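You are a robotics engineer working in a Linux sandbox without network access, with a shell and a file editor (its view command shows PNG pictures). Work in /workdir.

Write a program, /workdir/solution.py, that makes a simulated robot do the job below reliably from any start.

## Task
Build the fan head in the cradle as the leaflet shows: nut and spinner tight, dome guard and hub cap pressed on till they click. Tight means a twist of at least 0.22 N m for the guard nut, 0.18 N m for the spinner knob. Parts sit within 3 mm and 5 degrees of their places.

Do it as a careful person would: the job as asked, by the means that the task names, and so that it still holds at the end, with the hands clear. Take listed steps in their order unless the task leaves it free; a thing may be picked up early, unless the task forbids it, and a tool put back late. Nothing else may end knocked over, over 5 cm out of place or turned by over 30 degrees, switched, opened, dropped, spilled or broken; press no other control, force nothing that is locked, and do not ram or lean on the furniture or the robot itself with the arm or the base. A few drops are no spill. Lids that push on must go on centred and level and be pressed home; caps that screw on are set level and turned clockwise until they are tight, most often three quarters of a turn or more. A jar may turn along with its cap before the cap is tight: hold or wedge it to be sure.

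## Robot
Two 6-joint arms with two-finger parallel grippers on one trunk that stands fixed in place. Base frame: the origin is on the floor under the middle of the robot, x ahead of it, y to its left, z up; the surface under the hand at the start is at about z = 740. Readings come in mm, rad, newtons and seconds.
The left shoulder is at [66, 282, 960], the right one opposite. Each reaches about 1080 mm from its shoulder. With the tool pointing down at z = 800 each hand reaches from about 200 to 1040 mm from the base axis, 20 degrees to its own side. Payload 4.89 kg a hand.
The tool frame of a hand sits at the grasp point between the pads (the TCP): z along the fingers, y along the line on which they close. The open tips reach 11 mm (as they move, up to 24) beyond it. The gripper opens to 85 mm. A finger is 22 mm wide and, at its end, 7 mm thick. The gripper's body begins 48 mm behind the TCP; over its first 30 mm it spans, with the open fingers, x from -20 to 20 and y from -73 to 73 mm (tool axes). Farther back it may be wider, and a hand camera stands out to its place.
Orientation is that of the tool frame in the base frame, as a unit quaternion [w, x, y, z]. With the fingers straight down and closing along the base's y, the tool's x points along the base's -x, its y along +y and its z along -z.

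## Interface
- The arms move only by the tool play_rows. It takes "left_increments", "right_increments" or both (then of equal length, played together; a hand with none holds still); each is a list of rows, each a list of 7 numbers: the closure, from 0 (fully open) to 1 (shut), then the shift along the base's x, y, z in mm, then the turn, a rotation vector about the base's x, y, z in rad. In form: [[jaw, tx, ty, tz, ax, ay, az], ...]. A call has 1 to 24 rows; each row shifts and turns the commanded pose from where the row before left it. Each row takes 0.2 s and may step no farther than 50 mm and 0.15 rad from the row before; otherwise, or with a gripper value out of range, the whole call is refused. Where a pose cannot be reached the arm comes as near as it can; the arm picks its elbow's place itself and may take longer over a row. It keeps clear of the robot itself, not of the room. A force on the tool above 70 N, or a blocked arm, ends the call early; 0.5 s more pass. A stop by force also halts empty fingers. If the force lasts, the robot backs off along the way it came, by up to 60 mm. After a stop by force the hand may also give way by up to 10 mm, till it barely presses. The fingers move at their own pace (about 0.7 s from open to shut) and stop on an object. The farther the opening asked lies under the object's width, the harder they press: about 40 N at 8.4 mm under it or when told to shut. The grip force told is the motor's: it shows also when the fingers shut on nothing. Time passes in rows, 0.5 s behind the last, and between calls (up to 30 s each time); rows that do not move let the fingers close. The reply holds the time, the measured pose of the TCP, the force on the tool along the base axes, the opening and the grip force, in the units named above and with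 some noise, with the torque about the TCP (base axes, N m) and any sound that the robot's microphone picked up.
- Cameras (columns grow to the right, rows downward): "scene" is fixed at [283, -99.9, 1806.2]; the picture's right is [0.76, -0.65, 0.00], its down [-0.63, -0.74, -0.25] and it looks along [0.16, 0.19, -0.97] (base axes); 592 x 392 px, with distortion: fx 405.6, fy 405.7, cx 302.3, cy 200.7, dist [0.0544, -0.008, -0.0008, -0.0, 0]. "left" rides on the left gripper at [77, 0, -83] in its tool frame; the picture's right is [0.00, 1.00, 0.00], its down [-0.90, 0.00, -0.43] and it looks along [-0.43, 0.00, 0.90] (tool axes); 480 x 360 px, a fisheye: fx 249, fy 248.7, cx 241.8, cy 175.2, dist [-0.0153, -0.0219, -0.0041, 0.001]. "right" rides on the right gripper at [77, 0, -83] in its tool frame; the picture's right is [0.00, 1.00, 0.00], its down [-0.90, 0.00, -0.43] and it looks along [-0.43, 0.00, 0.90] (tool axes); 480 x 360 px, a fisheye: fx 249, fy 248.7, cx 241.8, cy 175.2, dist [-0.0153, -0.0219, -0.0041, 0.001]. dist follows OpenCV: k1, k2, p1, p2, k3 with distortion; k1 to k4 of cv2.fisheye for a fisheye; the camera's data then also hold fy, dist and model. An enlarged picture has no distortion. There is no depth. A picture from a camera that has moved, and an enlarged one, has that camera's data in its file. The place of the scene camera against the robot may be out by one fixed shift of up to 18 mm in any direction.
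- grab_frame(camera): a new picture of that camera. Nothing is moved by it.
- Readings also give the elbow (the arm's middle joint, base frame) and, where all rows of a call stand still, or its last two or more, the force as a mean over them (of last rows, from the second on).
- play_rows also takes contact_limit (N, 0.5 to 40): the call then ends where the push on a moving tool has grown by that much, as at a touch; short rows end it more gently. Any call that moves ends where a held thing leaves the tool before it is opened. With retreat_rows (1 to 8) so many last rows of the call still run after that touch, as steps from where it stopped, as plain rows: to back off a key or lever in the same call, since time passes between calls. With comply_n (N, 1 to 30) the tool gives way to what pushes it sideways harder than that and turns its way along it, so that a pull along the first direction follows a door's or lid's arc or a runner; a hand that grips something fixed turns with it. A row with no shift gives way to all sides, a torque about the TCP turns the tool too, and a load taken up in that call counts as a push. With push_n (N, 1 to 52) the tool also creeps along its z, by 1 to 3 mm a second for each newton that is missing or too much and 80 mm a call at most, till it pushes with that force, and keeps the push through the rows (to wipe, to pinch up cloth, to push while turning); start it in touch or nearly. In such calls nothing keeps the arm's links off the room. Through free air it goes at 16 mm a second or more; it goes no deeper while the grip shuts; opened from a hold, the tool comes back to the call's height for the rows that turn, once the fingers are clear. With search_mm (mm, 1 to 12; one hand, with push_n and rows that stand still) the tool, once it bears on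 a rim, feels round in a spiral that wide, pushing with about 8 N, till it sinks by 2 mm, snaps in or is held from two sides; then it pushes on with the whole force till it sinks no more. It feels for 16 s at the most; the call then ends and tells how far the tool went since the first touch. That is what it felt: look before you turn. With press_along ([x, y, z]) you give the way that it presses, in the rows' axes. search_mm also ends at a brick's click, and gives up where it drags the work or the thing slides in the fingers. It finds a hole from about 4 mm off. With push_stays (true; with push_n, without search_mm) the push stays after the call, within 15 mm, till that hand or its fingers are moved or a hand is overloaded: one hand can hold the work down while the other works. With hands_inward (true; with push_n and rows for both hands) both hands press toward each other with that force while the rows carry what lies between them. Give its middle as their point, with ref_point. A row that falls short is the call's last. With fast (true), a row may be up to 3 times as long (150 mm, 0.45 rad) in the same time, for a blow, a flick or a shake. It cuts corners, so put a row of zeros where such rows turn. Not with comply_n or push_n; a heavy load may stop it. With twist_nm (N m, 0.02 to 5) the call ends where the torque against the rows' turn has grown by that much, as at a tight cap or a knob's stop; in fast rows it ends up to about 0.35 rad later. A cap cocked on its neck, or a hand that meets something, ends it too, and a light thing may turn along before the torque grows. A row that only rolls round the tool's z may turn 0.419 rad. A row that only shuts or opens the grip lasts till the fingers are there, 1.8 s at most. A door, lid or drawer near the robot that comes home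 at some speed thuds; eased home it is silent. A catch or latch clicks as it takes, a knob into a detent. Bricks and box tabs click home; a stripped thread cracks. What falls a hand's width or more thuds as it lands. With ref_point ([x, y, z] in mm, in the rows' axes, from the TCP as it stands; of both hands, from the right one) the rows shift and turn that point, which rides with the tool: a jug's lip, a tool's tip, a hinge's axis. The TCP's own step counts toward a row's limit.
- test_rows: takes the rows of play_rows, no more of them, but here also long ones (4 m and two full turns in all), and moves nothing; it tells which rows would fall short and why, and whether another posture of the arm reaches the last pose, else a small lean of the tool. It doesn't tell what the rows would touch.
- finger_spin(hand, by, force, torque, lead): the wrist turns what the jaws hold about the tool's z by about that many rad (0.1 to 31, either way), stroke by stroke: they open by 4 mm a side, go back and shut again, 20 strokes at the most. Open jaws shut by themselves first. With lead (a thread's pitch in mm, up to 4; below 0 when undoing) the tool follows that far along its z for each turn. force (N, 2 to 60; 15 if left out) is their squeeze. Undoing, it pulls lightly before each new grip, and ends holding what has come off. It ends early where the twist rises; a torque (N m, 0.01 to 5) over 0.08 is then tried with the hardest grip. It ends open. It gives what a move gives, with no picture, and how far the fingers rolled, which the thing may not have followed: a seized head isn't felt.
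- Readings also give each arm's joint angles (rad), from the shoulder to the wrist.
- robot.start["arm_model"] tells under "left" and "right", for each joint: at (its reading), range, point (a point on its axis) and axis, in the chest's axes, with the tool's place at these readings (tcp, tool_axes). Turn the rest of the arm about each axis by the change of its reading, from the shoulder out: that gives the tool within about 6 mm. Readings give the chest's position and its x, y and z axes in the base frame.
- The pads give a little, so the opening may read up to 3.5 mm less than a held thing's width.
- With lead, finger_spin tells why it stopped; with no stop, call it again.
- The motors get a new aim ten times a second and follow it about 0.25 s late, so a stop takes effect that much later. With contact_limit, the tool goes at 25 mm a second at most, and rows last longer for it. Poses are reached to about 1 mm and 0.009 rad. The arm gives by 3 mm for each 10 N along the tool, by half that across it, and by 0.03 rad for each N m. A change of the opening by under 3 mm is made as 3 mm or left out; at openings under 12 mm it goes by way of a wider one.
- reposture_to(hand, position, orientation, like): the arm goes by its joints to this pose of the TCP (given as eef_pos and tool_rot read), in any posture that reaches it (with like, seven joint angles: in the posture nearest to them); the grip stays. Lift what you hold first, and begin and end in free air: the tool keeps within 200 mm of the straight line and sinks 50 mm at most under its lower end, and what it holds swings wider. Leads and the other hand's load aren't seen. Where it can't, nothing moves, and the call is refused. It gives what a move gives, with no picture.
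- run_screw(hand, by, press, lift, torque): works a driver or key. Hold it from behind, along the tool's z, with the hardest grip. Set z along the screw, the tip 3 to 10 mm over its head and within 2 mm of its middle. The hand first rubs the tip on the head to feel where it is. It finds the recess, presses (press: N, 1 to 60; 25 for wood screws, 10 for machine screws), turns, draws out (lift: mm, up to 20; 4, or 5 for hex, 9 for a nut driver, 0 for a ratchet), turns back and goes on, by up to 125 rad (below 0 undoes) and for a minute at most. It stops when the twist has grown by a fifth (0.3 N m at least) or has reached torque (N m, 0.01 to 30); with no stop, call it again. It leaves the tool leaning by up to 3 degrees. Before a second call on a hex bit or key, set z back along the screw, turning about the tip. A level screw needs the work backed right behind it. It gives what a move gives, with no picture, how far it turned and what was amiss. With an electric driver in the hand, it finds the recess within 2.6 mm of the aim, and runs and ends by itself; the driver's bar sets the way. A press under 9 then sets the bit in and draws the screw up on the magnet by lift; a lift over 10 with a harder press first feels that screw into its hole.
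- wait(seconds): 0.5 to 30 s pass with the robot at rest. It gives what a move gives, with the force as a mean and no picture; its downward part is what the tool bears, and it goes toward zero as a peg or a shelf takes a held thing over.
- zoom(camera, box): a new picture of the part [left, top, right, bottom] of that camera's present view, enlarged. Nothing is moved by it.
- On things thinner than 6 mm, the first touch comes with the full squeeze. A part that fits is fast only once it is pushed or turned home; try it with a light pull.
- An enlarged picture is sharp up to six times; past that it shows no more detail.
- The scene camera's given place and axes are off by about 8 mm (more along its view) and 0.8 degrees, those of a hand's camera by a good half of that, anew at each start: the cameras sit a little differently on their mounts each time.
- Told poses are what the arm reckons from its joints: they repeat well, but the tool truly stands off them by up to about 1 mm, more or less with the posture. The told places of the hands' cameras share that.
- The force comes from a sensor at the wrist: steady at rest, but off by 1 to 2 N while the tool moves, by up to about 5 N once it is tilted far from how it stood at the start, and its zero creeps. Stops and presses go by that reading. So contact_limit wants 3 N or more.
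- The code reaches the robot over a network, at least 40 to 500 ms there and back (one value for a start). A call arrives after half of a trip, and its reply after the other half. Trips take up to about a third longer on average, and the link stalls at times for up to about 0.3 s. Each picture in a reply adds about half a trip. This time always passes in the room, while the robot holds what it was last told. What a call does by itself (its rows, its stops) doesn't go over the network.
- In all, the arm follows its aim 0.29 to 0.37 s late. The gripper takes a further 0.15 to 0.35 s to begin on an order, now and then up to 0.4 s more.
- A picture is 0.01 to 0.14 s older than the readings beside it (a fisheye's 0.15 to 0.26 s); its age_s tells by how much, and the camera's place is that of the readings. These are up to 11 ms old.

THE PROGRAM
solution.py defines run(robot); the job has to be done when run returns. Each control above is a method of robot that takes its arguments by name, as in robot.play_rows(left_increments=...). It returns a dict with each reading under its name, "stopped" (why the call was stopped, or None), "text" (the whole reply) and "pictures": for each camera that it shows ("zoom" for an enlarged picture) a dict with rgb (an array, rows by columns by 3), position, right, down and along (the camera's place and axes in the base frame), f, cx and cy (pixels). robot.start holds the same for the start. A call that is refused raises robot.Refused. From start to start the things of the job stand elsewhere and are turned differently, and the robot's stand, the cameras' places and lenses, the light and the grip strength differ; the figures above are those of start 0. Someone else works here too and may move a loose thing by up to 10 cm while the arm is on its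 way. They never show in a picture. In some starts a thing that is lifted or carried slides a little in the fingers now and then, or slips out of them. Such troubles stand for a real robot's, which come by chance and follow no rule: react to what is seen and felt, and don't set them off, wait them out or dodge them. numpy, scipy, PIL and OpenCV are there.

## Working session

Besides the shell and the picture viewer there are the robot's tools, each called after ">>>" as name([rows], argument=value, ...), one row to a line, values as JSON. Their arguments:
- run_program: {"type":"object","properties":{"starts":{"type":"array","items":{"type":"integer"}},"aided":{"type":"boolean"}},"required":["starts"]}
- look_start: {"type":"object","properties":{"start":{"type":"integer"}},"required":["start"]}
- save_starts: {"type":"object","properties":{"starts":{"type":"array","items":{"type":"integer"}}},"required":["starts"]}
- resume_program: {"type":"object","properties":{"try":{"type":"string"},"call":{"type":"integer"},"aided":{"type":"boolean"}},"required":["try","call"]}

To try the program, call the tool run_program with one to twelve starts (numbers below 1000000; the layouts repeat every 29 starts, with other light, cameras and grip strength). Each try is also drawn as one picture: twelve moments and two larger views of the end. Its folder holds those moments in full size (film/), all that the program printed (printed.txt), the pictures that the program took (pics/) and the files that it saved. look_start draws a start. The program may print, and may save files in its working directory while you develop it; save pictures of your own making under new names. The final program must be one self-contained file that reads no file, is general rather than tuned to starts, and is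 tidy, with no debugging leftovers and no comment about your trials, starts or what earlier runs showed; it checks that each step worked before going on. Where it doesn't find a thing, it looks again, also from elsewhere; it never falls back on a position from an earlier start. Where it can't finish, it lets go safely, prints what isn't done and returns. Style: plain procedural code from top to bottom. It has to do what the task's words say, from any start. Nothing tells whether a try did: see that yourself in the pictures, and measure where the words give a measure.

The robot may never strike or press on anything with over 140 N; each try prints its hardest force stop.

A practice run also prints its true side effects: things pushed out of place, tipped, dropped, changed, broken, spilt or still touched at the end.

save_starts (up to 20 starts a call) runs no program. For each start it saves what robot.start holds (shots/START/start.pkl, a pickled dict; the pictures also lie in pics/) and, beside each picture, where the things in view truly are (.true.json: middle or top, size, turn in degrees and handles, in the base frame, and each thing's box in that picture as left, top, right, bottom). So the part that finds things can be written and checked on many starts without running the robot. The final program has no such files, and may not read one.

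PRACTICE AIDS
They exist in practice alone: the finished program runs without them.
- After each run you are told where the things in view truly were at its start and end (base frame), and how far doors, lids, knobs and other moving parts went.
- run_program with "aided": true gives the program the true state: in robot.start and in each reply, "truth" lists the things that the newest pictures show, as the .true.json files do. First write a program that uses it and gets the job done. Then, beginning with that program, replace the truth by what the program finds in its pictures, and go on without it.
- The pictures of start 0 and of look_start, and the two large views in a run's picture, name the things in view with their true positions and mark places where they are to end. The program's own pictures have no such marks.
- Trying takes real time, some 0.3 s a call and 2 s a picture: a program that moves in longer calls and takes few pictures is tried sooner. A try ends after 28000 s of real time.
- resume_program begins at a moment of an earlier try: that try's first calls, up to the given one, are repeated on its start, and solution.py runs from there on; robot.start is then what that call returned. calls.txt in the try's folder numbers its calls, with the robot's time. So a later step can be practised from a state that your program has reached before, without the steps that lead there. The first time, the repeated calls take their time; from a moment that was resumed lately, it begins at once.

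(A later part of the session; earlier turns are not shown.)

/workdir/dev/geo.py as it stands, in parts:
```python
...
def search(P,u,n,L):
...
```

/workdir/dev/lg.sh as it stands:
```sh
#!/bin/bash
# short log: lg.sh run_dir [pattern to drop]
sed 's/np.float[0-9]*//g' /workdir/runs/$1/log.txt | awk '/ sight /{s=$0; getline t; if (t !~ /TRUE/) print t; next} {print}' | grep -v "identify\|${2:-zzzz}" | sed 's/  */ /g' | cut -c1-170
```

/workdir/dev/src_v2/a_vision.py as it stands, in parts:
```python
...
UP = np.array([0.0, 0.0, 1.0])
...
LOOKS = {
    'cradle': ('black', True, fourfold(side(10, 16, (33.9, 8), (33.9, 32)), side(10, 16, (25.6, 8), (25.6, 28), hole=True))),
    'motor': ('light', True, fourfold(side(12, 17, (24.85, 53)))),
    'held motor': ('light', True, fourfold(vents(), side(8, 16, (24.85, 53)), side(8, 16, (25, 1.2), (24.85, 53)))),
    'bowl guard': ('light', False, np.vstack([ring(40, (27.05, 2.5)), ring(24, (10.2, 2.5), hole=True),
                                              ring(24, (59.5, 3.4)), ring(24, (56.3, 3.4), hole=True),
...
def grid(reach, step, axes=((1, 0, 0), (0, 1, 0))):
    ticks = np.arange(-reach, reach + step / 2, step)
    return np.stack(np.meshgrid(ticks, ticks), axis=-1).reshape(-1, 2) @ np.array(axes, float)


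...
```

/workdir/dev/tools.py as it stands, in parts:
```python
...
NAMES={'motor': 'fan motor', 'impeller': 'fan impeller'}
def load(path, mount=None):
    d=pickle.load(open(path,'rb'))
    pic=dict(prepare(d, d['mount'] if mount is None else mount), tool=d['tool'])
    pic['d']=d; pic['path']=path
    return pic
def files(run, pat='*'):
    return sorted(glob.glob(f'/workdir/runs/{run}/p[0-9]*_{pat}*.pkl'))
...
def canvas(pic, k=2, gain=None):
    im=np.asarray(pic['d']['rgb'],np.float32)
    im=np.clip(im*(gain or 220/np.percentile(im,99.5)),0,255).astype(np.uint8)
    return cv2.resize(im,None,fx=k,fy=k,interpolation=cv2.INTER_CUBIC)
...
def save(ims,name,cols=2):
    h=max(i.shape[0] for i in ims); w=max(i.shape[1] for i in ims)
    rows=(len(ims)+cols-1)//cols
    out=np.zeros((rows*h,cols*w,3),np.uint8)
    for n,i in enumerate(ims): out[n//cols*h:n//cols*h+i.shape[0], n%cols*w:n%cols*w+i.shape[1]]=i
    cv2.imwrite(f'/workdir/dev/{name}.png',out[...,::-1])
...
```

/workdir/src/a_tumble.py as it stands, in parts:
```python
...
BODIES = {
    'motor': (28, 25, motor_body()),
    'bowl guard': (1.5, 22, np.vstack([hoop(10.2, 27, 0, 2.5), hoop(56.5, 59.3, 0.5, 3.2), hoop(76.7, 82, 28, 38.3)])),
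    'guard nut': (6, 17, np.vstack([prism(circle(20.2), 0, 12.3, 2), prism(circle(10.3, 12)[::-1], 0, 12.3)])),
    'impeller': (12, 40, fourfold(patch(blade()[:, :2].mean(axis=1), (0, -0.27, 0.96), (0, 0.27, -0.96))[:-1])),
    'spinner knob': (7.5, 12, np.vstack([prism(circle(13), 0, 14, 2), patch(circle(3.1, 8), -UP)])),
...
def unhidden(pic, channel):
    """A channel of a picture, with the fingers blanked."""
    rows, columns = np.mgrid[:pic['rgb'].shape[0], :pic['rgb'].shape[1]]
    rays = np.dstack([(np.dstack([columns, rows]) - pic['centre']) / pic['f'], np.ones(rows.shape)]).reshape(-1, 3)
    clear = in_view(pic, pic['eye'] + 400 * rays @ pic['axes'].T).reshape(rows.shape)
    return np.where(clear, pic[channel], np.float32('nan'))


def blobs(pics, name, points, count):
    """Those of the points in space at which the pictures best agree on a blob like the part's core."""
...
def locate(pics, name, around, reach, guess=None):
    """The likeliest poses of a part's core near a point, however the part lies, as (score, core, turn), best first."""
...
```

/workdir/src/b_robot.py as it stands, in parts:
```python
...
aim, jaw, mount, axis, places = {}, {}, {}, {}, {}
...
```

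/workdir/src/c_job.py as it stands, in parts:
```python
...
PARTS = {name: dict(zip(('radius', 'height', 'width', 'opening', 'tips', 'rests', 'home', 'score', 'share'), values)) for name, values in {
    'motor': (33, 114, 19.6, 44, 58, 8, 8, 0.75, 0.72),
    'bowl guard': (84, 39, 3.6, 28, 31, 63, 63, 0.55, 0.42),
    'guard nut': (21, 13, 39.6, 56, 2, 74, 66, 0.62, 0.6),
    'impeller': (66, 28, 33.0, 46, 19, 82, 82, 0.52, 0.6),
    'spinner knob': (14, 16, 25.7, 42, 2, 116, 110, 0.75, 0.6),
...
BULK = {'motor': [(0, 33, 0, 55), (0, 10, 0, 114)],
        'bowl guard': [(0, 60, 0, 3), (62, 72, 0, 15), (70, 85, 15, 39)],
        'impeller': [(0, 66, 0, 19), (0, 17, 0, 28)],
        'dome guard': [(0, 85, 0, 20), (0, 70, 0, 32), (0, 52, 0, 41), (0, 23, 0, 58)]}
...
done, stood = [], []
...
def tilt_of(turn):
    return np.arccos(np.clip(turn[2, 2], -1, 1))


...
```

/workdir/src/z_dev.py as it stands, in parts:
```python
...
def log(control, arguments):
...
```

>>> run_program(starts=[0,1,3,6], aided=true)

```text
start 0: the program ran to its end; ended at 825 s after 522 calls; force stops 0; side effects: soak red lead b was pushed out of place; picture: runs/034_start0/film.png
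truly, at the start (base frame, mm): fan motor middle [297.0, 148.0, 797.0], turned 149.0 degrees; bowl guard middle [477.0, 260.0, 759.0], turned -166.0 degrees; fan impeller middle [311.0, -207.0, 754.0], turned -37.0 degrees; guard nut middle [308.0, 288.0, 746.0], turned -143.0 degrees; spinner knob middle [509.0, 89.0, 748.0], turned 122.0 degrees; dome guard middle [551.0, -219.0, 769.0], turned -57.0 degrees; hub cap middle [365.0, 62.0, 746.0], turned 141.0 degrees; leaflet middle [808.0, 19.0, 873.0], turned -91.0 degrees; blue plug middle [485.0, 471.0, 747.0], turned -90.0 degrees; green plug middle [430.0, 471.0, 747.0], turned -90.0 degrees; red plug middle [375.0, 459.0, 747.0], turned -90.0 degrees
truly, at the end (base frame, mm): fan motor middle [491.0, -31.0, 805.0], turned 0.0 degrees; bowl guard middle [491.0, -16.0, 833.0], turned -145.0 degrees; fan impeller middle [311.0, -207.0, 754.0], turned -37.0 degrees; guard nut middle [458.0, 133.0, 746.0], turned -166.0 degrees; spinner knob middle [552.0, 128.0, 748.0], turned 122.0 degrees; dome guard middle [503.0, -184.0, 769.0], turned -56.0 degrees; hub cap middle [297.0, 106.0, 746.0], turned 132.0 degrees; green plug middle [430.0, 471.0, 747.0], turned -120.0 degrees; red plug middle [362.0, 442.0, 747.0], turned -16.0 degrees; blue plug middle [485.0, 471.0, 747.0], turned -90.0 degrees; yellow plug middle [320.0, 459.0, 747.0], turned -90.0 degrees
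Stopped: the guard nut could not be carried. Not done: guard nut, impeller, spinner knob, dome guard, hub cap

start 1: the program crashed; ended at 307 s after 190 calls; force stops 0; side effects: fan motor is still touched; picture: runs/034_start1/film.png
truly, at the start (base frame, mm): fan motor middle [627.0, -21.0, 797.0], turned -133.0 degrees; bowl guard middle [475.0, 206.0, 759.0], turned -89.0 degrees; fan impeller middle [367.0, -209.0, 754.0], turned 134.0 degrees; guard nut middle [439.0, -73.0, 746.0], turned 105.0 degrees; spinner knob middle [425.0, 83.0, 748.0], turned 99.0 degrees; dome guard middle [610.0, -271.0, 769.0], turned -93.0 degrees; hub cap middle [520.0, -105.0, 746.0], turned 70.0 degrees; leaflet middle [858.0, -57.0, 873.0], turned -85.0 degrees
truly, at the end (base frame, mm): fan motor middle [627.0, -20.0, 849.0], turned -133.0 degrees; bowl guard middle [475.0, 206.0, 759.0], turned -89.0 degrees; fan impeller middle [367.0, -209.0, 754.0], turned 134.0 degrees; guard nut middle [369.0, -71.0, 746.0], turned 104.0 degrees; spinner knob middle [425.0, 83.0, 748.0], turned 99.0 degrees; dome guard middle [610.0, -271.0, 769.0], turned -93.0 degrees; hub cap middle [490.0, -200.0, 746.0], turned -10.0 degrees; leaflet middle [858.0, -57.0, 873.0], turned -85.0 degrees; red plug middle [425.0, 459.0, 747.0], turned -90.0 degrees; yellow plug middle [370.0, 459.0, 747.0], turned -90.0 degrees; green plug middle [480.0, 471.0, 747.0], turned -90.0 degrees; blue plug middle [535.0, 471.0, 747.0], turned -90.0 degrees
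Stopped: row 1 steps farther than a row can; nothing moved. Not done: motor, bowl guard, guard nut, impeller, spinner knob, dome guard, hub cap
Traceback (most recent call last):
  File "solution.py", line 1199, in run
    _run(Proxy())
    ~~~~^^^^^^^^^
  File "solution.py", line 1122, in run
    let_go(hand)
    ~~~~~~^^^^^^
  File "solution.py", line 1097, in let_go
    aim[hand] = measured(hand)
                ~~~~~~~~^^^^^^
  File "solution.py", line 404, in measured
    w, x, y, z = reading[hand + '_tool_rot']
                 ~~~~~~~^^^^^^^^^^^^^^^^^^^^
KeyError: 'right_tool_rot'

start 3: the program ran to its end; ended at 1545 s after 578 calls; force stops 0; side effects: none; picture: runs/034_start3/film.png
truly, at the start (base frame, mm): fan motor middle [467.0, 108.0, 797.0], turned 109.0 degrees; bowl guard middle [611.0, 277.0, 759.0], turned 89.0 degrees; fan impeller middle [428.0, -46.0, 754.0], turned -18.0 degrees; guard nut middle [401.0, 193.0, 746.0], turned -169.0 degrees; spinner knob middle [418.0, 435.0, 748.0], turned -54.0 degrees; dome guard middle [654.0, -65.0, 769.0], turned -53.0 degrees; hub cap middle [681.0, 106.0, 746.0], turned 83.0 degrees; red plug middle [475.0, 609.0, 747.0], turned -90.0 degrees; green plug middle [530.0, 621.0, 747.0], turned -90.0 degrees; blue plug middle [585.0, 621.0, 747.0], turned -90.0 degrees; yellow plug middle [420.0, 609.0, 747.0], turned -90.0 degrees; leaflet middle [907.0, 68.0, 873.0], turned -87.0 degrees
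truly, at the end (base frame, mm): fan motor middle [590.0, 120.0, 805.0], turned 90.0 degrees; bowl guard middle [590.0, 121.0, 822.0], turned 166.0 degrees; fan impeller middle [428.0, -46.0, 754.0], turned -18.0 degrees; guard nut middle [590.0, 120.0, 812.0], turned -166.0 degrees; spinner knob middle [418.0, 435.0, 748.0], turned -54.0 degrees; dome guard middle [654.0, -65.0, 769.0], turned -53.0 degrees; hub cap middle [471.0, 251.0, 746.0], turned 82.0 degrees; leaflet middle [907.0, 68.0, 873.0], turned -87.0 degrees
Stopped: the guard nut did not get tight. Not done: guard nut, impeller, spinner knob, dome guard, hub cap

start 6: the program ran to its end; ended at 1505 s after 789 calls; force stops 0; side effects: none; picture: runs/034_start6/film.png
truly, at the start (base frame, mm): fan motor middle [348.0, 146.0, 797.0], turned -180.0 degrees; bowl guard middle [521.0, 136.0, 759.0], turned 147.0 degrees; fan impeller middle [346.0, -122.0, 754.0], turned -165.0 degrees; guard nut middle [327.0, 62.0, 746.0], turned 134.0 degrees; spinner knob middle [449.0, 329.0, 748.0], turned 134.0 degrees; dome guard middle [562.0, -202.0, 769.0], turned -84.0 degrees; hub cap middle [390.0, -289.0, 746.0], turned -160.0 degrees; leaflet middle [795.0, -115.0, 873.0], turned -91.0 degrees; blue plug middle [535.0, 471.0, 747.0], turned -90.0 degrees; green plug middle [480.0, 471.0, 747.0], turned -90.0 degrees; red plug middle [425.0, 459.0, 747.0], turned -90.0 degrees; wiring chart middle [871.0, 700.0, 908.0], turned -90.0 degrees; yellow plug middle [370.0, 459.0, 747.0], turned -90.0 degrees
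truly, at the end (base frame, mm): fan motor middle [540.0, -30.0, 805.0], turned -179.0 degrees; bowl guard middle [540.0, -30.0, 822.0], turned -174.0 degrees; fan impeller middle [540.0, -30.0, 836.0], turned -45.0 degrees; guard nut middle [540.0, -30.0, 812.0], turned 47.0 degrees; spinner knob middle [555.0, 26.0, 819.0], turned 88.0 degrees; dome guard middle [562.0, -202.0, 769.0], turned -84.0 degrees; hub cap middle [390.0, -289.0, 746.0], turned -160.0 degrees; red plug middle [425.0, 459.0, 747.0], turned -90.0 degrees; yellow plug middle [370.0, 459.0, 747.0], turned -90.0 degrees; green plug middle [480.0, 471.0, 747.0], turned -90.0 degrees; blue plug middle [535.0, 471.0, 747.0], turned -90.0 degrees; leaflet middle [795.0, -115.0, 873.0], turned -91.0 degrees
Stopped: there is no room for the hand at the spinner knob. Not done: spinner knob, dome guard, hub cap
```

```bash
cd /workdir && cat > dev/ld.sh <<'EOF'
#!/bin/bash
# drop log
for d in "$@"; do echo "== $d"; sed 's/np.float[0-9]*//g' /workdir/runs/$d/log.txt | grep "DROPPED\|SLIPPED\|locate\|HELPED\|MISSED\|set down\|STOPPED\|grasp .*[1-9].* \]\?room\|force on\|blocked\|spin \|END" | grep -v "grasp .* -\?0\. *-\?0\. .*room" | sed 's/  */ /g; s/\(\.[0-9][0-9]\)[0-9]*/\1/g' | cut -c1-150; done
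EOF
chmod +x dev/ld.sh; dev/ld.sh 034_start0 034_start3
```

```text
== 034_start0
[ 118.4] set down spinner knob lean -0.0 at [549.66 129.3 766.58 0. -0. 0. ]
[ 161.0] DROPPED motor row 6 of 7
[ 161.0] SLIPPED motor [489.71 -29.35 792.1 ]
[ 179.1] locate motor wide p27 [(0.29, 737, 163), (0.17, 675, 130), (0.16, 666, 150)] true ([-89, 510, 281], 0)
[ 179.1] HELPED 0.0 [5. 8.]
[ 190.0] locate motor close p31 [(0.42, 63, 172)] true ([-89, 510, 281], 0)
[ 190.0] HELPED 0.31 [5. 7.]
[ 190.0] grasp motor [ 399.74 479.39 1043.71 0.08 -0.13 -0.03] room 250.44
[ 220.8] MISSED motor [-0.84 -0.39 -1.21 0. 0. -0. ] 44.4
[ 231.8] locate motor wide p35 [(0.71, 2, 0), (0.25, 31, 18), (0.16, 111, 17)] true ([-102, 537, 57], 0)
[ 247.5] locate motor close p39 [(0.7, 2, 1)] true ([-102, 537, 57], 0)
[ 280.9] DROPPED motor row 13 of 14
[ 280.9] SLIPPED motor [488.16 -28.79 794.7 ]
[ 299.0] locate motor wide p45 [(0.36, 160, 103), (0.34, 44, -42), (0.24, 44, 108)] true ([0, -27, 63], 52)
[ 299.0] HELPED 0.68 [1. 1.]
[ 315.4] locate motor close p49 [(0.7, 2, 2)] true ([0, -27, 63], 52)
[ 315.4] grasp motor [492.55 -76.41 823.03 0.54 0.08 1.45] room 27.6
[ 334.8] set down motor lean 0.4 at [375.07 149.7 825.57 0. 0.4 0. ]
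[ 367.7] locate motor wide p53 [(0.7, 2, 1), (0.35, 139, 172), (0.27, 119, 164)] true ([-119, 179, 57], 0)
[ 383.5] locate motor close p57 [(0.75, 1, 0)] true ([-119, 179, 57], 0)
[ 454.4] DROPPED bowl guard row 5 of 8
[ 454.4] SLIPPED bowl guard [488.49 -29.23 881.44]
[ 473.2] locate bowl guard wide p67 [(0.74, 1, 0), (0.24, 225, -2), (0.19, 196, 63)] true ([-5, 63, 80], 22)
[ 490.5] locate bowl guard close p71 [(0.64, 2, -1)] true ([-5, 63, 80], 22)
[ 490.5] grasp bowl guard [489.22 117.78 825.49 -0.36 -0.04 -0.08] room 48.8
[ 511.1] set down bowl guard lean 0.0 at [429.99 268.75 795.28 0. 0. 0. ]
[ 536.5] locate bowl guard wide p75 [(0.9, 3, 2)] true ([-58, 219, 19], 0)
[ 554.0] locate bowl guard close p79 [(0.76, 2, 1)] true ([-58, 219, 19], 0)
[ 582.5] DROPPED bowl guard row 5 of 6
[ 582.5] SLIPPED bowl guard [489.5 -30.28 882.56]
[ 600.6] locate bowl guard wide p85 [(0.88, 1, 0), (0.23, 255, 11)] true ([-98, 64, 23], 4)
[ 617.7] locate bowl guard close p89 [(0.82, 1, 1)] true ([-98, 64, 23], 4)
[ 617.7] grasp bowl guard [373.34 112.43 794.39 -0.04 -0.07 0.2 ] room 31.58
[ 639.2] set down bowl guard lean 0.0 at [419.87 267.98 795.13 0. 0. 0. ]
[ 665.9] locate bowl guard wide p93 [(0.89, 2, 2)] true ([-69, 219, 19], 0)
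[ 682.9] locate bowl guard close p97 [(0.74, 2, 1)] true ([-69, 219, 19], 0)
[ 758.7] DROPPED guard nut row 7 of 10
[ 758.7] SLIPPED guard nut [489.37 -29.29 882.1 ]
[ 776.6] locate guard nut wide p107 [(0.67, 6, 0), (0.62, 26, 1), (0.6, 59, -3)] true ([-25, 23, 87], 91)
[ 791.7] locate guard nut close p111 [(0.57, 4, -4)] true ([-25, 23, 87], 91)
[ 791.7] grasp guard nut [453.42 -2.79 835.74 -0.22 -0.64 -0.33] room -3.38
[ 809.1] set down guard nut lean 0.8 at [440.45 125.23 765.52 0.27 0.75 -0.35]
[ 818.2] STOPPED the guard nut could not be carried
[ 824.9] END ['motor', 'bowl guard'] 46.33
== 034_start3
[ 178.9] set down hub cap lean -0.01 at [470. 251.31 764.99 0. -0.01 0. ]
[ 231.2] DROPPED motor row 0 of 4
[ 231.2] SLIPPED motor [588.52 121.08 792. ]
[ 246.0] locate motor wide p35 [(0.44, 51, -79), (0.3, 294, 73), (0.29, 292, 55)] true ([-193, -18, 25], 90)
[ 246.0] HELPED 0.68 [ 0. -0.]
[ 265.4] locate motor close p39 [(0.85, 2, -1)] true ([-193, -18, 25], 90)
[ 265.4] grasp motor [369.56 105.28 778.52 -0.04 -0.75 -0.06] room 12.44
[ 290.4] set down motor lean 0.8 at [433.14 101.22 822.71 0. 0.8 0. ]
[ 321.9] locate motor wide p43 [(0.74, 1, 1), (0.28, 263, 155), (0.25, 254, 37)] true ([-223, -17, 57], 0)
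[ 341.0] locate motor close p47 [(0.73, 1, 1)] true ([-223, -17, 57], 0)
[ 379.8] DROPPED motor row 5 of 6
[ 379.8] SLIPPED motor [589.29 121.12 792.1 ]
[ 394.6] locate motor wide p53 [(0.53, 38, -46), (0.29, 158, 108), (0.29, 185, 100)] true ([26, -1, 61], 55)
[ 394.6] HELPED 0.76 [1. 1.]
[ 413.3] locate motor close p57 [(0.74, 2, 1)] true ([26, -1, 61], 55)
[ 413.3] grasp motor [635.9 121.64 821.2 -0. 0.58 0.01] room 34.95
[ 437.8] set down motor lean -0.4 at [413.1 100.61 823.33 0. -0.4 0. ]
[ 467.7] locate motor wide p61 [(0.7, 1, 0), (0.28, 31, 11), (0.26, 216, 32)] true ([-171, -21, 57], 0)
[ 486.4] locate motor close p65 [(0.75, 1, 1)] true ([-171, -21, 57], 0)
[ 569.2] DROPPED bowl guard row 2 of 5
[ 569.2] SLIPPED bowl guard [589.02 121.05 881.16]
[ 583.2] locate bowl guard wide p75 [(0.78, 2, 1), (0.16, 164, 56)] true ([26, 148, 19], 0)
[ 603.3] locate bowl guard close p79 [(0.78, 2, 1)] true ([26, 148, 19], 0)
[ 637.1] DROPPED bowl guard row 3 of 5
[ 637.1] SLIPPED bowl guard [588.48 121.39 882.13]
[ 651.3] locate bowl guard wide p85 [(0.84, 1, 1), (0.23, 320, 12), (0.18, 143, 54)] true ([19, 123, 19], 0)
[ 671.2] locate bowl guard close p89 [(0.8, 2, 2)] true ([19, 123, 19], 0)
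[ 759.2] DROPPED guard nut row 3 of 6
[ 759.2] SLIPPED guard nut [588.72 120.81 881.9 ]
[ 773.6] locate guard nut wide p99 [(0.6, 190, 67)] true ([-73, 22, 6], 180)
[ 773.6] HELPED 0.35 [1. 3.]
[ 792.0] locate guard nut close p103 [(0.69, 4, 8)] true ([-73, 22, 6], 180)
[ 799.7] grasp guard nut [508.52 145.63 766.73 -0.1 -0.59 -0.17] room 10.24
[ 829.3] locate guard nut wide p109 [(0.59, 193, 63), (0.52, 16, 105)] true ([-73, 22, 6], 180)
[ 829.3] HELPED 0.54 [2. 7.]
[ 847.5] locate guard nut close p113 [(0.67, 3, 2)] true ([-73, 22, 6], 180)
[ 855.2] grasp guard nut [509.43 148.7 766.73 -0.3 -0.52 2.62] room 6.95
[ 878.0] set down guard nut lean 0.6 at [430.89 189.15 766.73 -0.59 0.1 1.4 ]
[ 914.9] locate guard nut wide p119 [(0.79, 2, 6)] true ([-160, 59, 6], 180)
[ 933.1] locate guard nut close p123 [(0.92, 2, 3)] true ([-160, 59, 6], 180)
[ 968.0] DROPPED guard nut row 2 of 5
[ 968.0] SLIPPED guard nut [589.65 120.97 881.7 ]
[ 982.6] locate guard nut wide p129 [(0.59, 174, 66)] true ([-86, 8, 6], 180)
[ 982.6] HELPED 0.51 [1. 2.]
[1000.7] locate guard nut close p133 [(0.8, 3, 4)] true ([-86, 8, 6], 180)
[1008.6] grasp guard nut [497.89 129.52 766.94 0. -0.4 0. ] room 7.3
[1027.3] set down guard nut lean -0.4 at [413.94 131.47 766.94 0. -0.4 0. ]
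[1060.5] locate guard nut wide p139 [(0.8, [419.0, 132.0, 747.0])] true None
[1078.5] locate guard nut close p143 [(0.93, [419.0, 133.0, 749.0])] true None
[1193.3] spin fingers rolled: 15.70; strokes: 7 [589.2 120.8 834.8 0.01 -0. 0.01]
[1263.2] spin fingers rolled: 15.70; strokes: 7 [589.4 121. 833.6 0. 0.01 0. ]
[1332.8] spin fingers rolled: 15.70; strokes: 7 [589.8 120.9 835.4 -0.01 0.02 -0. ]
[1402.2] spin fingers rolled: 15.70; strokes: 7 [589.3 121. 834.9 0.01 0.01 0.01]
[1472.2] spin fingers rolled: 15.70; strokes: 7 [588.9 120.9 834.1 0.01 -0.01 0.01]
[1541.6] spin fingers rolled: 15.70; strokes: 7 [589.6 119.9 832.9 -0.01 -0.01 0.01]
[1541.6] STOPPED the guard nut did not get tight
[1544.5] END ['motor', 'bowl guard'] 48.89
```

```bash
cd /workdir && dev/ld.sh 034_start6 | cut -c1-135| grep -v "close.*true.*, 0)$"; dev/lg.sh 034_start0 | tail -12; dev/lg.sh 034_start1 | tail -4; cat > dev/v20.py <<'EOF'
exec(open('/workdir/dev/tools.py').read())
def P(run,n): return load(glob.glob(f'/workdir/runs/{run}/p{n:03d}_*')[0])
ps=[P('034_start3',121),P('034_start3',123),P('034_start0',109),load(files('034_start3','sight_guard')[0]),P('034_start3',101),load(files('034_start6','find_again_spinner')[-3])]
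save([cv2.resize(canvas(p,1,gain=g),(480,480)) for p,g in zip(ps,(3,3,None,3,None,None))],'m1',3)
EOF
python3 dev/v20.py
```

```text
== 034_start6
[ 128.2] DROPPED motor row 3 of 7
[ 128.2] SLIPPED motor [540.56 -30.72 794. ]
[ 146.4] locate motor wide p25 [(0.74, 2, 1), (0.35, 278, 163), (0.29, 302, 165)] true ([-94, 95, 57], 0)
[ 198.6] DROPPED motor row 2 of 4
[ 198.6] SLIPPED motor [540.2 -30.81 794.2 ]
[ 216.7] locate motor wide p35 [(0.8, 1, 0), (0.32, 317, 65), (0.32, 289, 60)] true ([-130, 81, 25], 90)
[ 232.3] locate motor close p39 [(0.85, 1, 0)] true ([-130, 81, 25], 90)
[ 232.3] grasp motor [391.8 64.7 778.74 -0.33 -0.48 -0.6 ] room 17.18
[ 258.2] set down motor lean 1.0 at [379.1 133.77 823.43 0.45 0.78 -0.52]
[ 285.2] locate motor wide p43 [(0.71, 1, 1), (0.3, 162, 165), (0.23, 44, 27)] true ([-174, 170, 57], 0)
[ 362.4] locate bowl guard wide p56 [(0.89, 1, 2)] true ([5, 197, 19], 0)
[ 407.3] DROPPED bowl guard row 4 of 5
[ 407.3] SLIPPED bowl guard [540.07 -30.86 882.35]
[ 425.6] locate bowl guard wide p66 [(0.22, 160, -11), (0.18, 132, 56), (0.12, 196, 2)] true ([-1, -15, 92], 32)
[ 425.6] HELPED 0.61 [ 1. -1.]
[ 442.8] locate bowl guard close p70 [(0.48, 3, -1)] true ([-1, -15, 92], 32)
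[ 442.8] grasp bowl guard [542.05 3.3 906.1 0.55 -0.02 -0.04] room 19.61
[ 459.2] set down bowl guard lean 0.0 at [500.41 228.86 794.97 0. 0. 0. ]
[ 492.5] locate bowl guard wide p74 [(0.87, 1, 2)] true ([-40, 182, 19], 0)
[ 536.7] DROPPED bowl guard row 1 of 5
[ 536.7] SLIPPED bowl guard [541.04 -31.01 881.44]
[ 555.5] locate bowl guard wide p84 [(0.74, 3, 1), (0.24, 343, 22), (0.18, 310, 87)] true ([-20, 161, 19], 0)
[ 649.5] DROPPED guard nut row 5 of 6
[ 649.5] SLIPPED guard nut [541.11 -30.66 882.2 ]
[ 667.5] locate guard nut wide p98 [(0.73, 1, 5), (0.54, 278, 60), (0.46, 215, 36)] true ([-36, 7, 74], 178)
[ 682.7] locate guard nut close p102 [(0.7, 3, 1)] true ([-36, 7, 74], 178)
[ 682.7] grasp guard nut [511.33 -24.37 836.32 0.09 0.44 -0.2 ] room 7.91
[ 699.8] set down guard nut lean 0.4 at [386.31 27.08 766.94 0.14 0.37 -0.35]
[ 730.6] locate guard nut wide p106 [(0.85, 3, 6)] true ([-161, 58, 6], 180)
[ 745.4] locate guard nut close p110 [(0.84, 3, 9)] true ([-161, 58, 6], 180)
[ 774.3] DROPPED guard nut row 2 of 5
[ 774.3] SLIPPED guard nut [540.62 -31.13 882. ]
[ 792.2] locate guard nut wide p116 [(0.52, 309, 61), (0.48, 242, 38), (0.45, 225, 116)] true ([-66, 15, 6], 0)
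[ 792.2] HELPED 0.47 [2. 5.]
[ 814.0] grasp guard nut [466.63 -9.61 765.52 -0.4 -0.69 2.62] room 6.17
[ 835.0] set down guard nut lean 0.8 at [385.04 40.61 765.92 -0.75 0.27 1.22]
[ 872.2] locate guard nut wide p126 [(0.78, 3, 12), (0.62, 141, 70)] true ([-159, 61, 6], 0)
[ 982.8] spin fingers rolled: 15.70; strokes: 6 [539.8 -29.5 831.8 -0.02 -0. -3.14]
[1047.5] spin fingers rolled: 15.70; strokes: 6 [540.5 -29.7 832.6 -0.01 0. -3.13]
[1093.5] spin fingers rolled: 6.66; strokes: 5; stopped: the twist at the wrist rose to the torque asked for [539.8 -29.7 832.1 -0.01 0
[1130.8] DROPPED impeller row 2 of 6
[1130.8] SLIPPED impeller [540.43 -30.35 881.7 ]
[1142.2] locate impeller wide p140 [(0.67, 2, -1), (0.18, 64, 8), (0.15, 57, 10)] true ([-109, -9, 52], 66)
[1156.8] locate impeller close p144 [(0.8, 1, -2)] true ([-109, -9, 52], 66)
[1156.8] grasp impeller [410.74 -48.24 813.33 0.25 -0.48 0.18] room 25.74
[1172.9] set down impeller lean 0.6 at [370.84 -31.07 783.27 -0.6 0. 1.57]
[1203.6] locate impeller wide p148 [(0.8, 2, 3), (0.34, 57, 4), (0.32, 59, 6)] true ([-170, -11, 14], 0)
[1246.4] DROPPED impeller row 3 of 5
[1246.4] SLIPPED impeller [540.26 -30.18 882.4 ]
[1257.7] locate impeller wide p158 [(0.42, 11, -1), (0.27, 43, -50), (0.2, 48, 30)] true ([-25, 1, 116], 55)
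[1272.3] locate impeller close p162 [(0.86, 2, -1)] true ([-25, 1, 116], 55)
[1272.3] grasp impeller [496.57 -26.15 878.82 -0.14 -0.53 0.01] room 18.0
[1286.9] set down impeller lean 0.4 at [376.51 -39.41 782.21 0. 0.4 0. ]
[1311.7] locate impeller wide p166 [(0.81, 1, 2), (0.36, 57, 2), (0.31, 58, 6)] true ([-171, -9, 14], 0)
[1399.3] DROPPED spinner knob row 6 of 10
[1399.3] SLIPPED spinner knob [541.08 -30.56 882.4 ]
[1417.2] locate spinner knob wide p180 [(0.88, 1, 5)] true ([-21, 162, 8], 0)
[1466.4] DROPPED spinner knob row 3 of 5
[1466.4] SLIPPED spinner knob [540.03 -31.29 882.6 ]
[1484.4] locate spinner knob wide p190 [(0.6, 4, -67)] true ([14, 56, 79], 149)
[1499.9] locate spinner knob close p194 [(0.57, 4, -61)] true ([14, 56, 79], 149)
[1499.9] HELPED 0.5 [ 2. 13.]
[1499.9] STOPPED there is no room for the hand at the spinner knob
[1505.3] END ['motor', 'bowl guard', 'guard nut', 'impeller'] 65.2
[ 791.7] locate guard nut close p111 [(0.57, 4, -4)] true ([-25, 23, 87], 91)
[ 791.7] grasp guard nut [453.42 -2.79 835.74 -0.22 -0.64 -0.33] room -3.38
[ 809.1] set down guard nut lean 0.8 at [440.45 125.23 765.52 0.27 0.75 -0.35]
[ 811.4] HELD guard nut [ -4.26 -0.02 14.98 91. -91.72] tool [453. -2.8 914. -0.22 -0.64 -0.34] w 38.8
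[ 814.9] HELD guard nut [ -3.23 0.17 15.05 175. -134.11] tool [441. 126. 913.8 0.27 0.75 -0.35] w 38.8
[ 816.9] MOVED bowl guard [490. -30. 822. 0.] -> [490. -26. 830. 17.] [779.0, 881.0]
[ 818.2] STOPPED the guard nut could not be carried
[ 820.8] MOVED fan motor [491. -33. 806. 3.] -> [491. -31. 805. 0.] [748.0, 862.0]
[ 820.8] MOVED bowl guard [490. -28. 832. 17.] -> [491. -16. 833. 32.] [753.0, 912.0]
[ 822.1] HELD guard nut [ -39.1 11.71 16.43 180. -145.91] tool [439.3 127.9 785.5 0.26 0.75 -0.35] w 53.6
[ 824.9] HELD guard nut [-254.85 16.29 231.87 180. -145.91] tool [ 439.6 127.7 1090.4 0.26 0.75 -0.35] w 53.6
[ 824.9] END ['motor', 'bowl guard'] 46.33
[ 270.5] HELD hub cap [ 0.33 -0.11 19.1 0. -10.1 ] tool [ 519.9 -104.6 788.1 -0. -0. 1.4] w 35.6
[ 287.2] grasp motor [627.82 -20.31 822.09 0. 0. 0. ] room 42.26
[ 306.4] HELD fan motor [ 1.1 0.05 26.2 0. -132.89] tool [628.1 -20. 875.2 -0. 0. -0. ] w 19.5
[ 0.0] STOPPED row 1 steps farther than a row can; nothing moved
```

View /workdir/dev/m1.png

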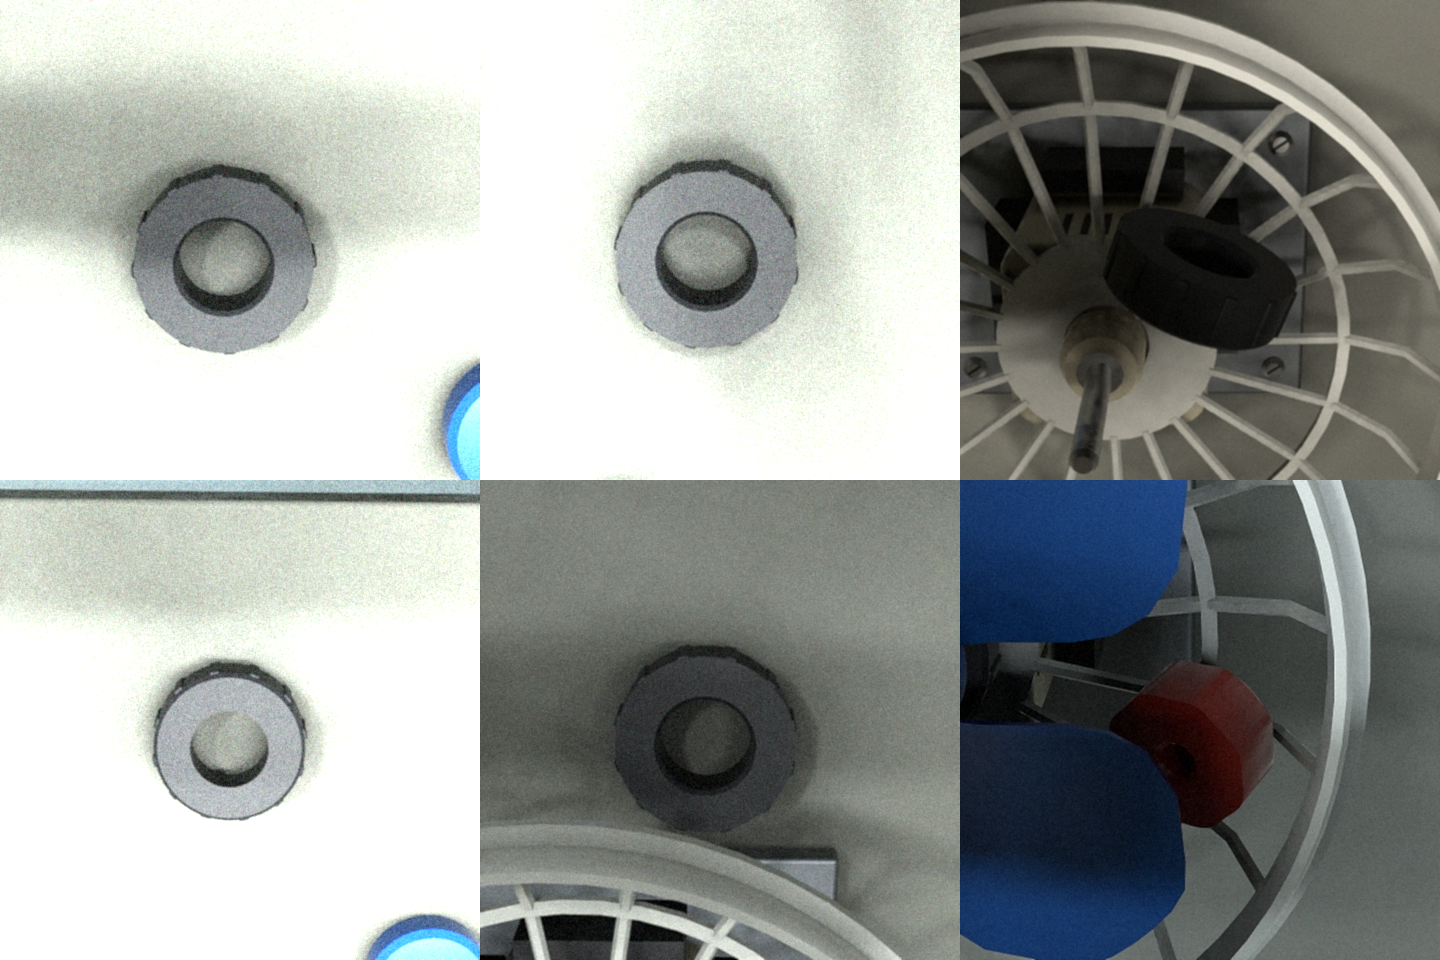

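```bash
cd /workdir && grep "seat guard nut" runs/034_start3/log.txt | cut -c1-100; cat > dev/v22.py <<'EOF'
exec(open('/workdir/dev/tools.py').read())
import time, re
from multiprocessing import Pool
def note(*w): pass
def cases(pattern):
    out=[]
    for d in sorted(sum((glob.glob(f'/workdir/runs/{p}') for p in pattern.split(',')),[])):
        for m in re.finditer(r'locate (.+) (wide|close) p(\d+) .*true (.*)',open(d+'/log.txt').read()):
            if m[4]!='None' and int(re.findall(r'-?\d+',m[4])[2])<200: out.append((d,m[1],m[2],int(m[3])))
    return out
def get(case):
    d,name,kind,n=case
    pics=[load(glob.glob(f'{d}/p{k:03d}_*')[0]) for k in range(n-3,n+1)]
    t=pics[-1]['d']['truth'][NAMES.get(name,name)]
    st=pics[0]['d']
    places.clear(); places.update(st['places']); done[:]=st['done']
    return pics,t,st['state']
def off(name,f,t):
    tl=np.degrees(tilt_of(f[2]))
    e=tl-t['tilt'] if name!='guard nut' else min(tl,180-tl)-min(t['tilt'],180-t['tilt'])
    return np.linalg.norm(f[1]+f[2][:,2]*(PARTS[name]['height']/2-BODIES[name][0])-t['centre']), e
def one(case):
    d,name,kind,n=case
    pics,t,st=get(case)
    t0=time.time()
    f=locate(pics,name,st['around'],170) if kind=='wide' else locate(pics,name,st['core'],16,st['turn'])
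    return case,[(round(float(x[0]),2),*np.round(off(name,x,t)).astype(int).tolist()) for x in f[:4]],t['tilt'],time.time()-t0,np.round(t['centre']-places['cradle'][0]).astype(int).tolist()
if __name__=='__main__':
    cv2.setNumThreads(1)
    cs=[c for c in cases(sys.argv[1]) if c[2]==sys.argv[2] and re.search(sys.argv[3],c[1])]
    with Pool(2) as p: res=p.map(one,cs,1)
    good={}
    for c,f,tilt,dt,at in res:
        ok=f[0][1]<(12 if c[2]=='wide' else 4) and (abs(f[0][2])<10 or (c[2]=='wide' and c[1] not in BULK))
        good.setdefault(c[1],[]).append((ok,f[0][0],max([x[0] for x in f if x[1]>30],default=0),f[0][1],abs(f[0][2]),dt))
        if not ok: print(os.path.basename(c[0]),*c[1:],f,at,tilt)
    for k,v in good.items():
        v=np.array(v); g=v[v[:,0]>0]
        print(k,f'{len(g)}/{len(v)}','score min/med',len(g) and (g[:,1].min(),np.median(g[:,1])),'false max',v[:,2].max(),'err mean',g[:,3:5].mean(0),'s',v[:,5].mean().round(1))
EOF
export OMP_NUM_THREADS=1 OPENBLAS_NUM_THREADS=1; python3 dev/v22.py '034_*' wide . | sed 's/np.float64//g'; cat > dev/v23.py <<'EOF'
src=open('/workdir/dev/v22.py').read().split("if __name__")[0]; exec(src)
for c in cases('034_*'):
    if c[2]!='wide' or c[1] not in ('motor','bowl guard','guard nut'): continue
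    pics,t,st=get(c); name=c[1]
    if t['tilt']==0 and name!='guard nut': continue
    pics=[dict(pic, seen=unhidden(pic, LOOKS[name][0])) for pic in pics]
    points=np.vstack([st['around'] + grid(170, 4) + z * UP for z in range(2, 165, 5)])
    b=np.array(blobs(pics,name,points,30)); dist=np.linalg.norm(b-t['centre'],axis=1)
    print(name,c[3],t['tilt'],[(int(i),int(dist[i])) for i in np.argsort(dist)[:3]])
EOF
python3 dev/v23.py
```

```text
[1122.5] seat guard nut (0, 0) foot 70.9 of 74 at [-0.01 -0.43 70.9 ] F [2.0, 0.7, 1.4]
034_start0 motor wide 45 [(0.36, 160, 103), (0.34, 44, -42), (0.24, 44, 108), (0.22, 34, 94)] [0, -27, 63] 52
034_start1 guard nut wide 25 [(0.82, 134, 68), (0.74, 2, 11), (0.54, 149, 72)] [-101, -43, 6] 0
034_start3 motor wide 35 [(0.44, 51, -79), (0.3, 294, 73), (0.29, 292, 55), (0.24, 252, 84)] [-193, -18, 25] 90
034_start3 motor wide 53 [(0.53, 38, -46), (0.29, 158, 108), (0.29, 185, 100), (0.25, 47, -53)] [26, -1, 61] 55
034_start3 guard nut wide 99 [(0.6, 190, 67)] [-73, 22, 6] 180
034_start3 guard nut wide 109 [(0.59, 193, 63), (0.52, 16, 75)] [-73, 22, 6] 180
034_start3 guard nut wide 129 [(0.59, 174, 66)] [-86, 8, 6] 180
034_start6 bowl guard wide 66 [(0.22, 160, -11), (0.18, 132, 56), (0.12, 196, 2), (0.11, 165, 32)] [-1, -15, 92] 32
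034_start6 guard nut wide 116 [(0.52, 309, 61), (0.48, 242, 38), (0.45, 225, 64), (0.4, 290, 62)] [-66, 15, 6] 0
motor 7/10 score min/med ((0.7), (0.71)) false max 0.53 err mean [1.43 0.57] s 2.3
bowl guard 9/10 score min/med ((0.74), (0.87)) false max 0.24 err mean [1.67 1.22] s 4.2
guard nut 7/12 score min/med ((0.67), (0.78)) false max 0.82 err mean [3.   7.14] s 1.9
impeller 4/4 score min/med ((0.42), (0.7350000000000001)) false max 0.36 err mean [4.   1.75] s 1.3
spinner knob 2/2 score min/med ((0.6), (0.74)) false max 0.0 err mean [ 2.5 36. ] s 1.8
motor 45 52 [(26, 26), (10, 27), (18, 27)]
bowl guard 67 22 [(5, 20), (15, 40), (10, 44)]
bowl guard 85 4 [(10, 21), (4, 23), (12, 23)]
guard nut 107 91 [(0, 6), (3, 14), (18, 23)]
guard nut 25 0 [(5, 11), (14, 12), (21, 14)]
guard nut 35 0 [(3, 7), (16, 12), (23, 15)]
guard nut 43 0 [(2, 11), (13, 13), (7, 13)]
motor 35 90 [(21, 30), (4, 35), (0, 38)]
motor 53 55 [(16, 19), (6, 29), (1, 41)]
guard nut 99 180 [(6, 17), (13, 42), (21, 52)]
guard nut 109 180 [(2, 16), (4, 18), (0, 21)]
guard nut 119 180 [(0, 3), (4, 14), (5, 17)]
guard nut 129 180 [(6, 16), (2, 33), (14, 54)]
motor 35 90 [(5, 25), (2, 30), (0, 38)]
bowl guard 66 32 [(13, 16), (23, 31), (18, 45)]
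guard nut 98 178 [(20, 11), (17, 15), (10, 16)]
guard nut 106 180 [(1, 6), (5, 15), (4, 17)]
guard nut 116 0 [(25, 170), (21, 213), (20, 215)]
guard nut 126 0 [(1, 6), (4, 13), (7, 15)]
```

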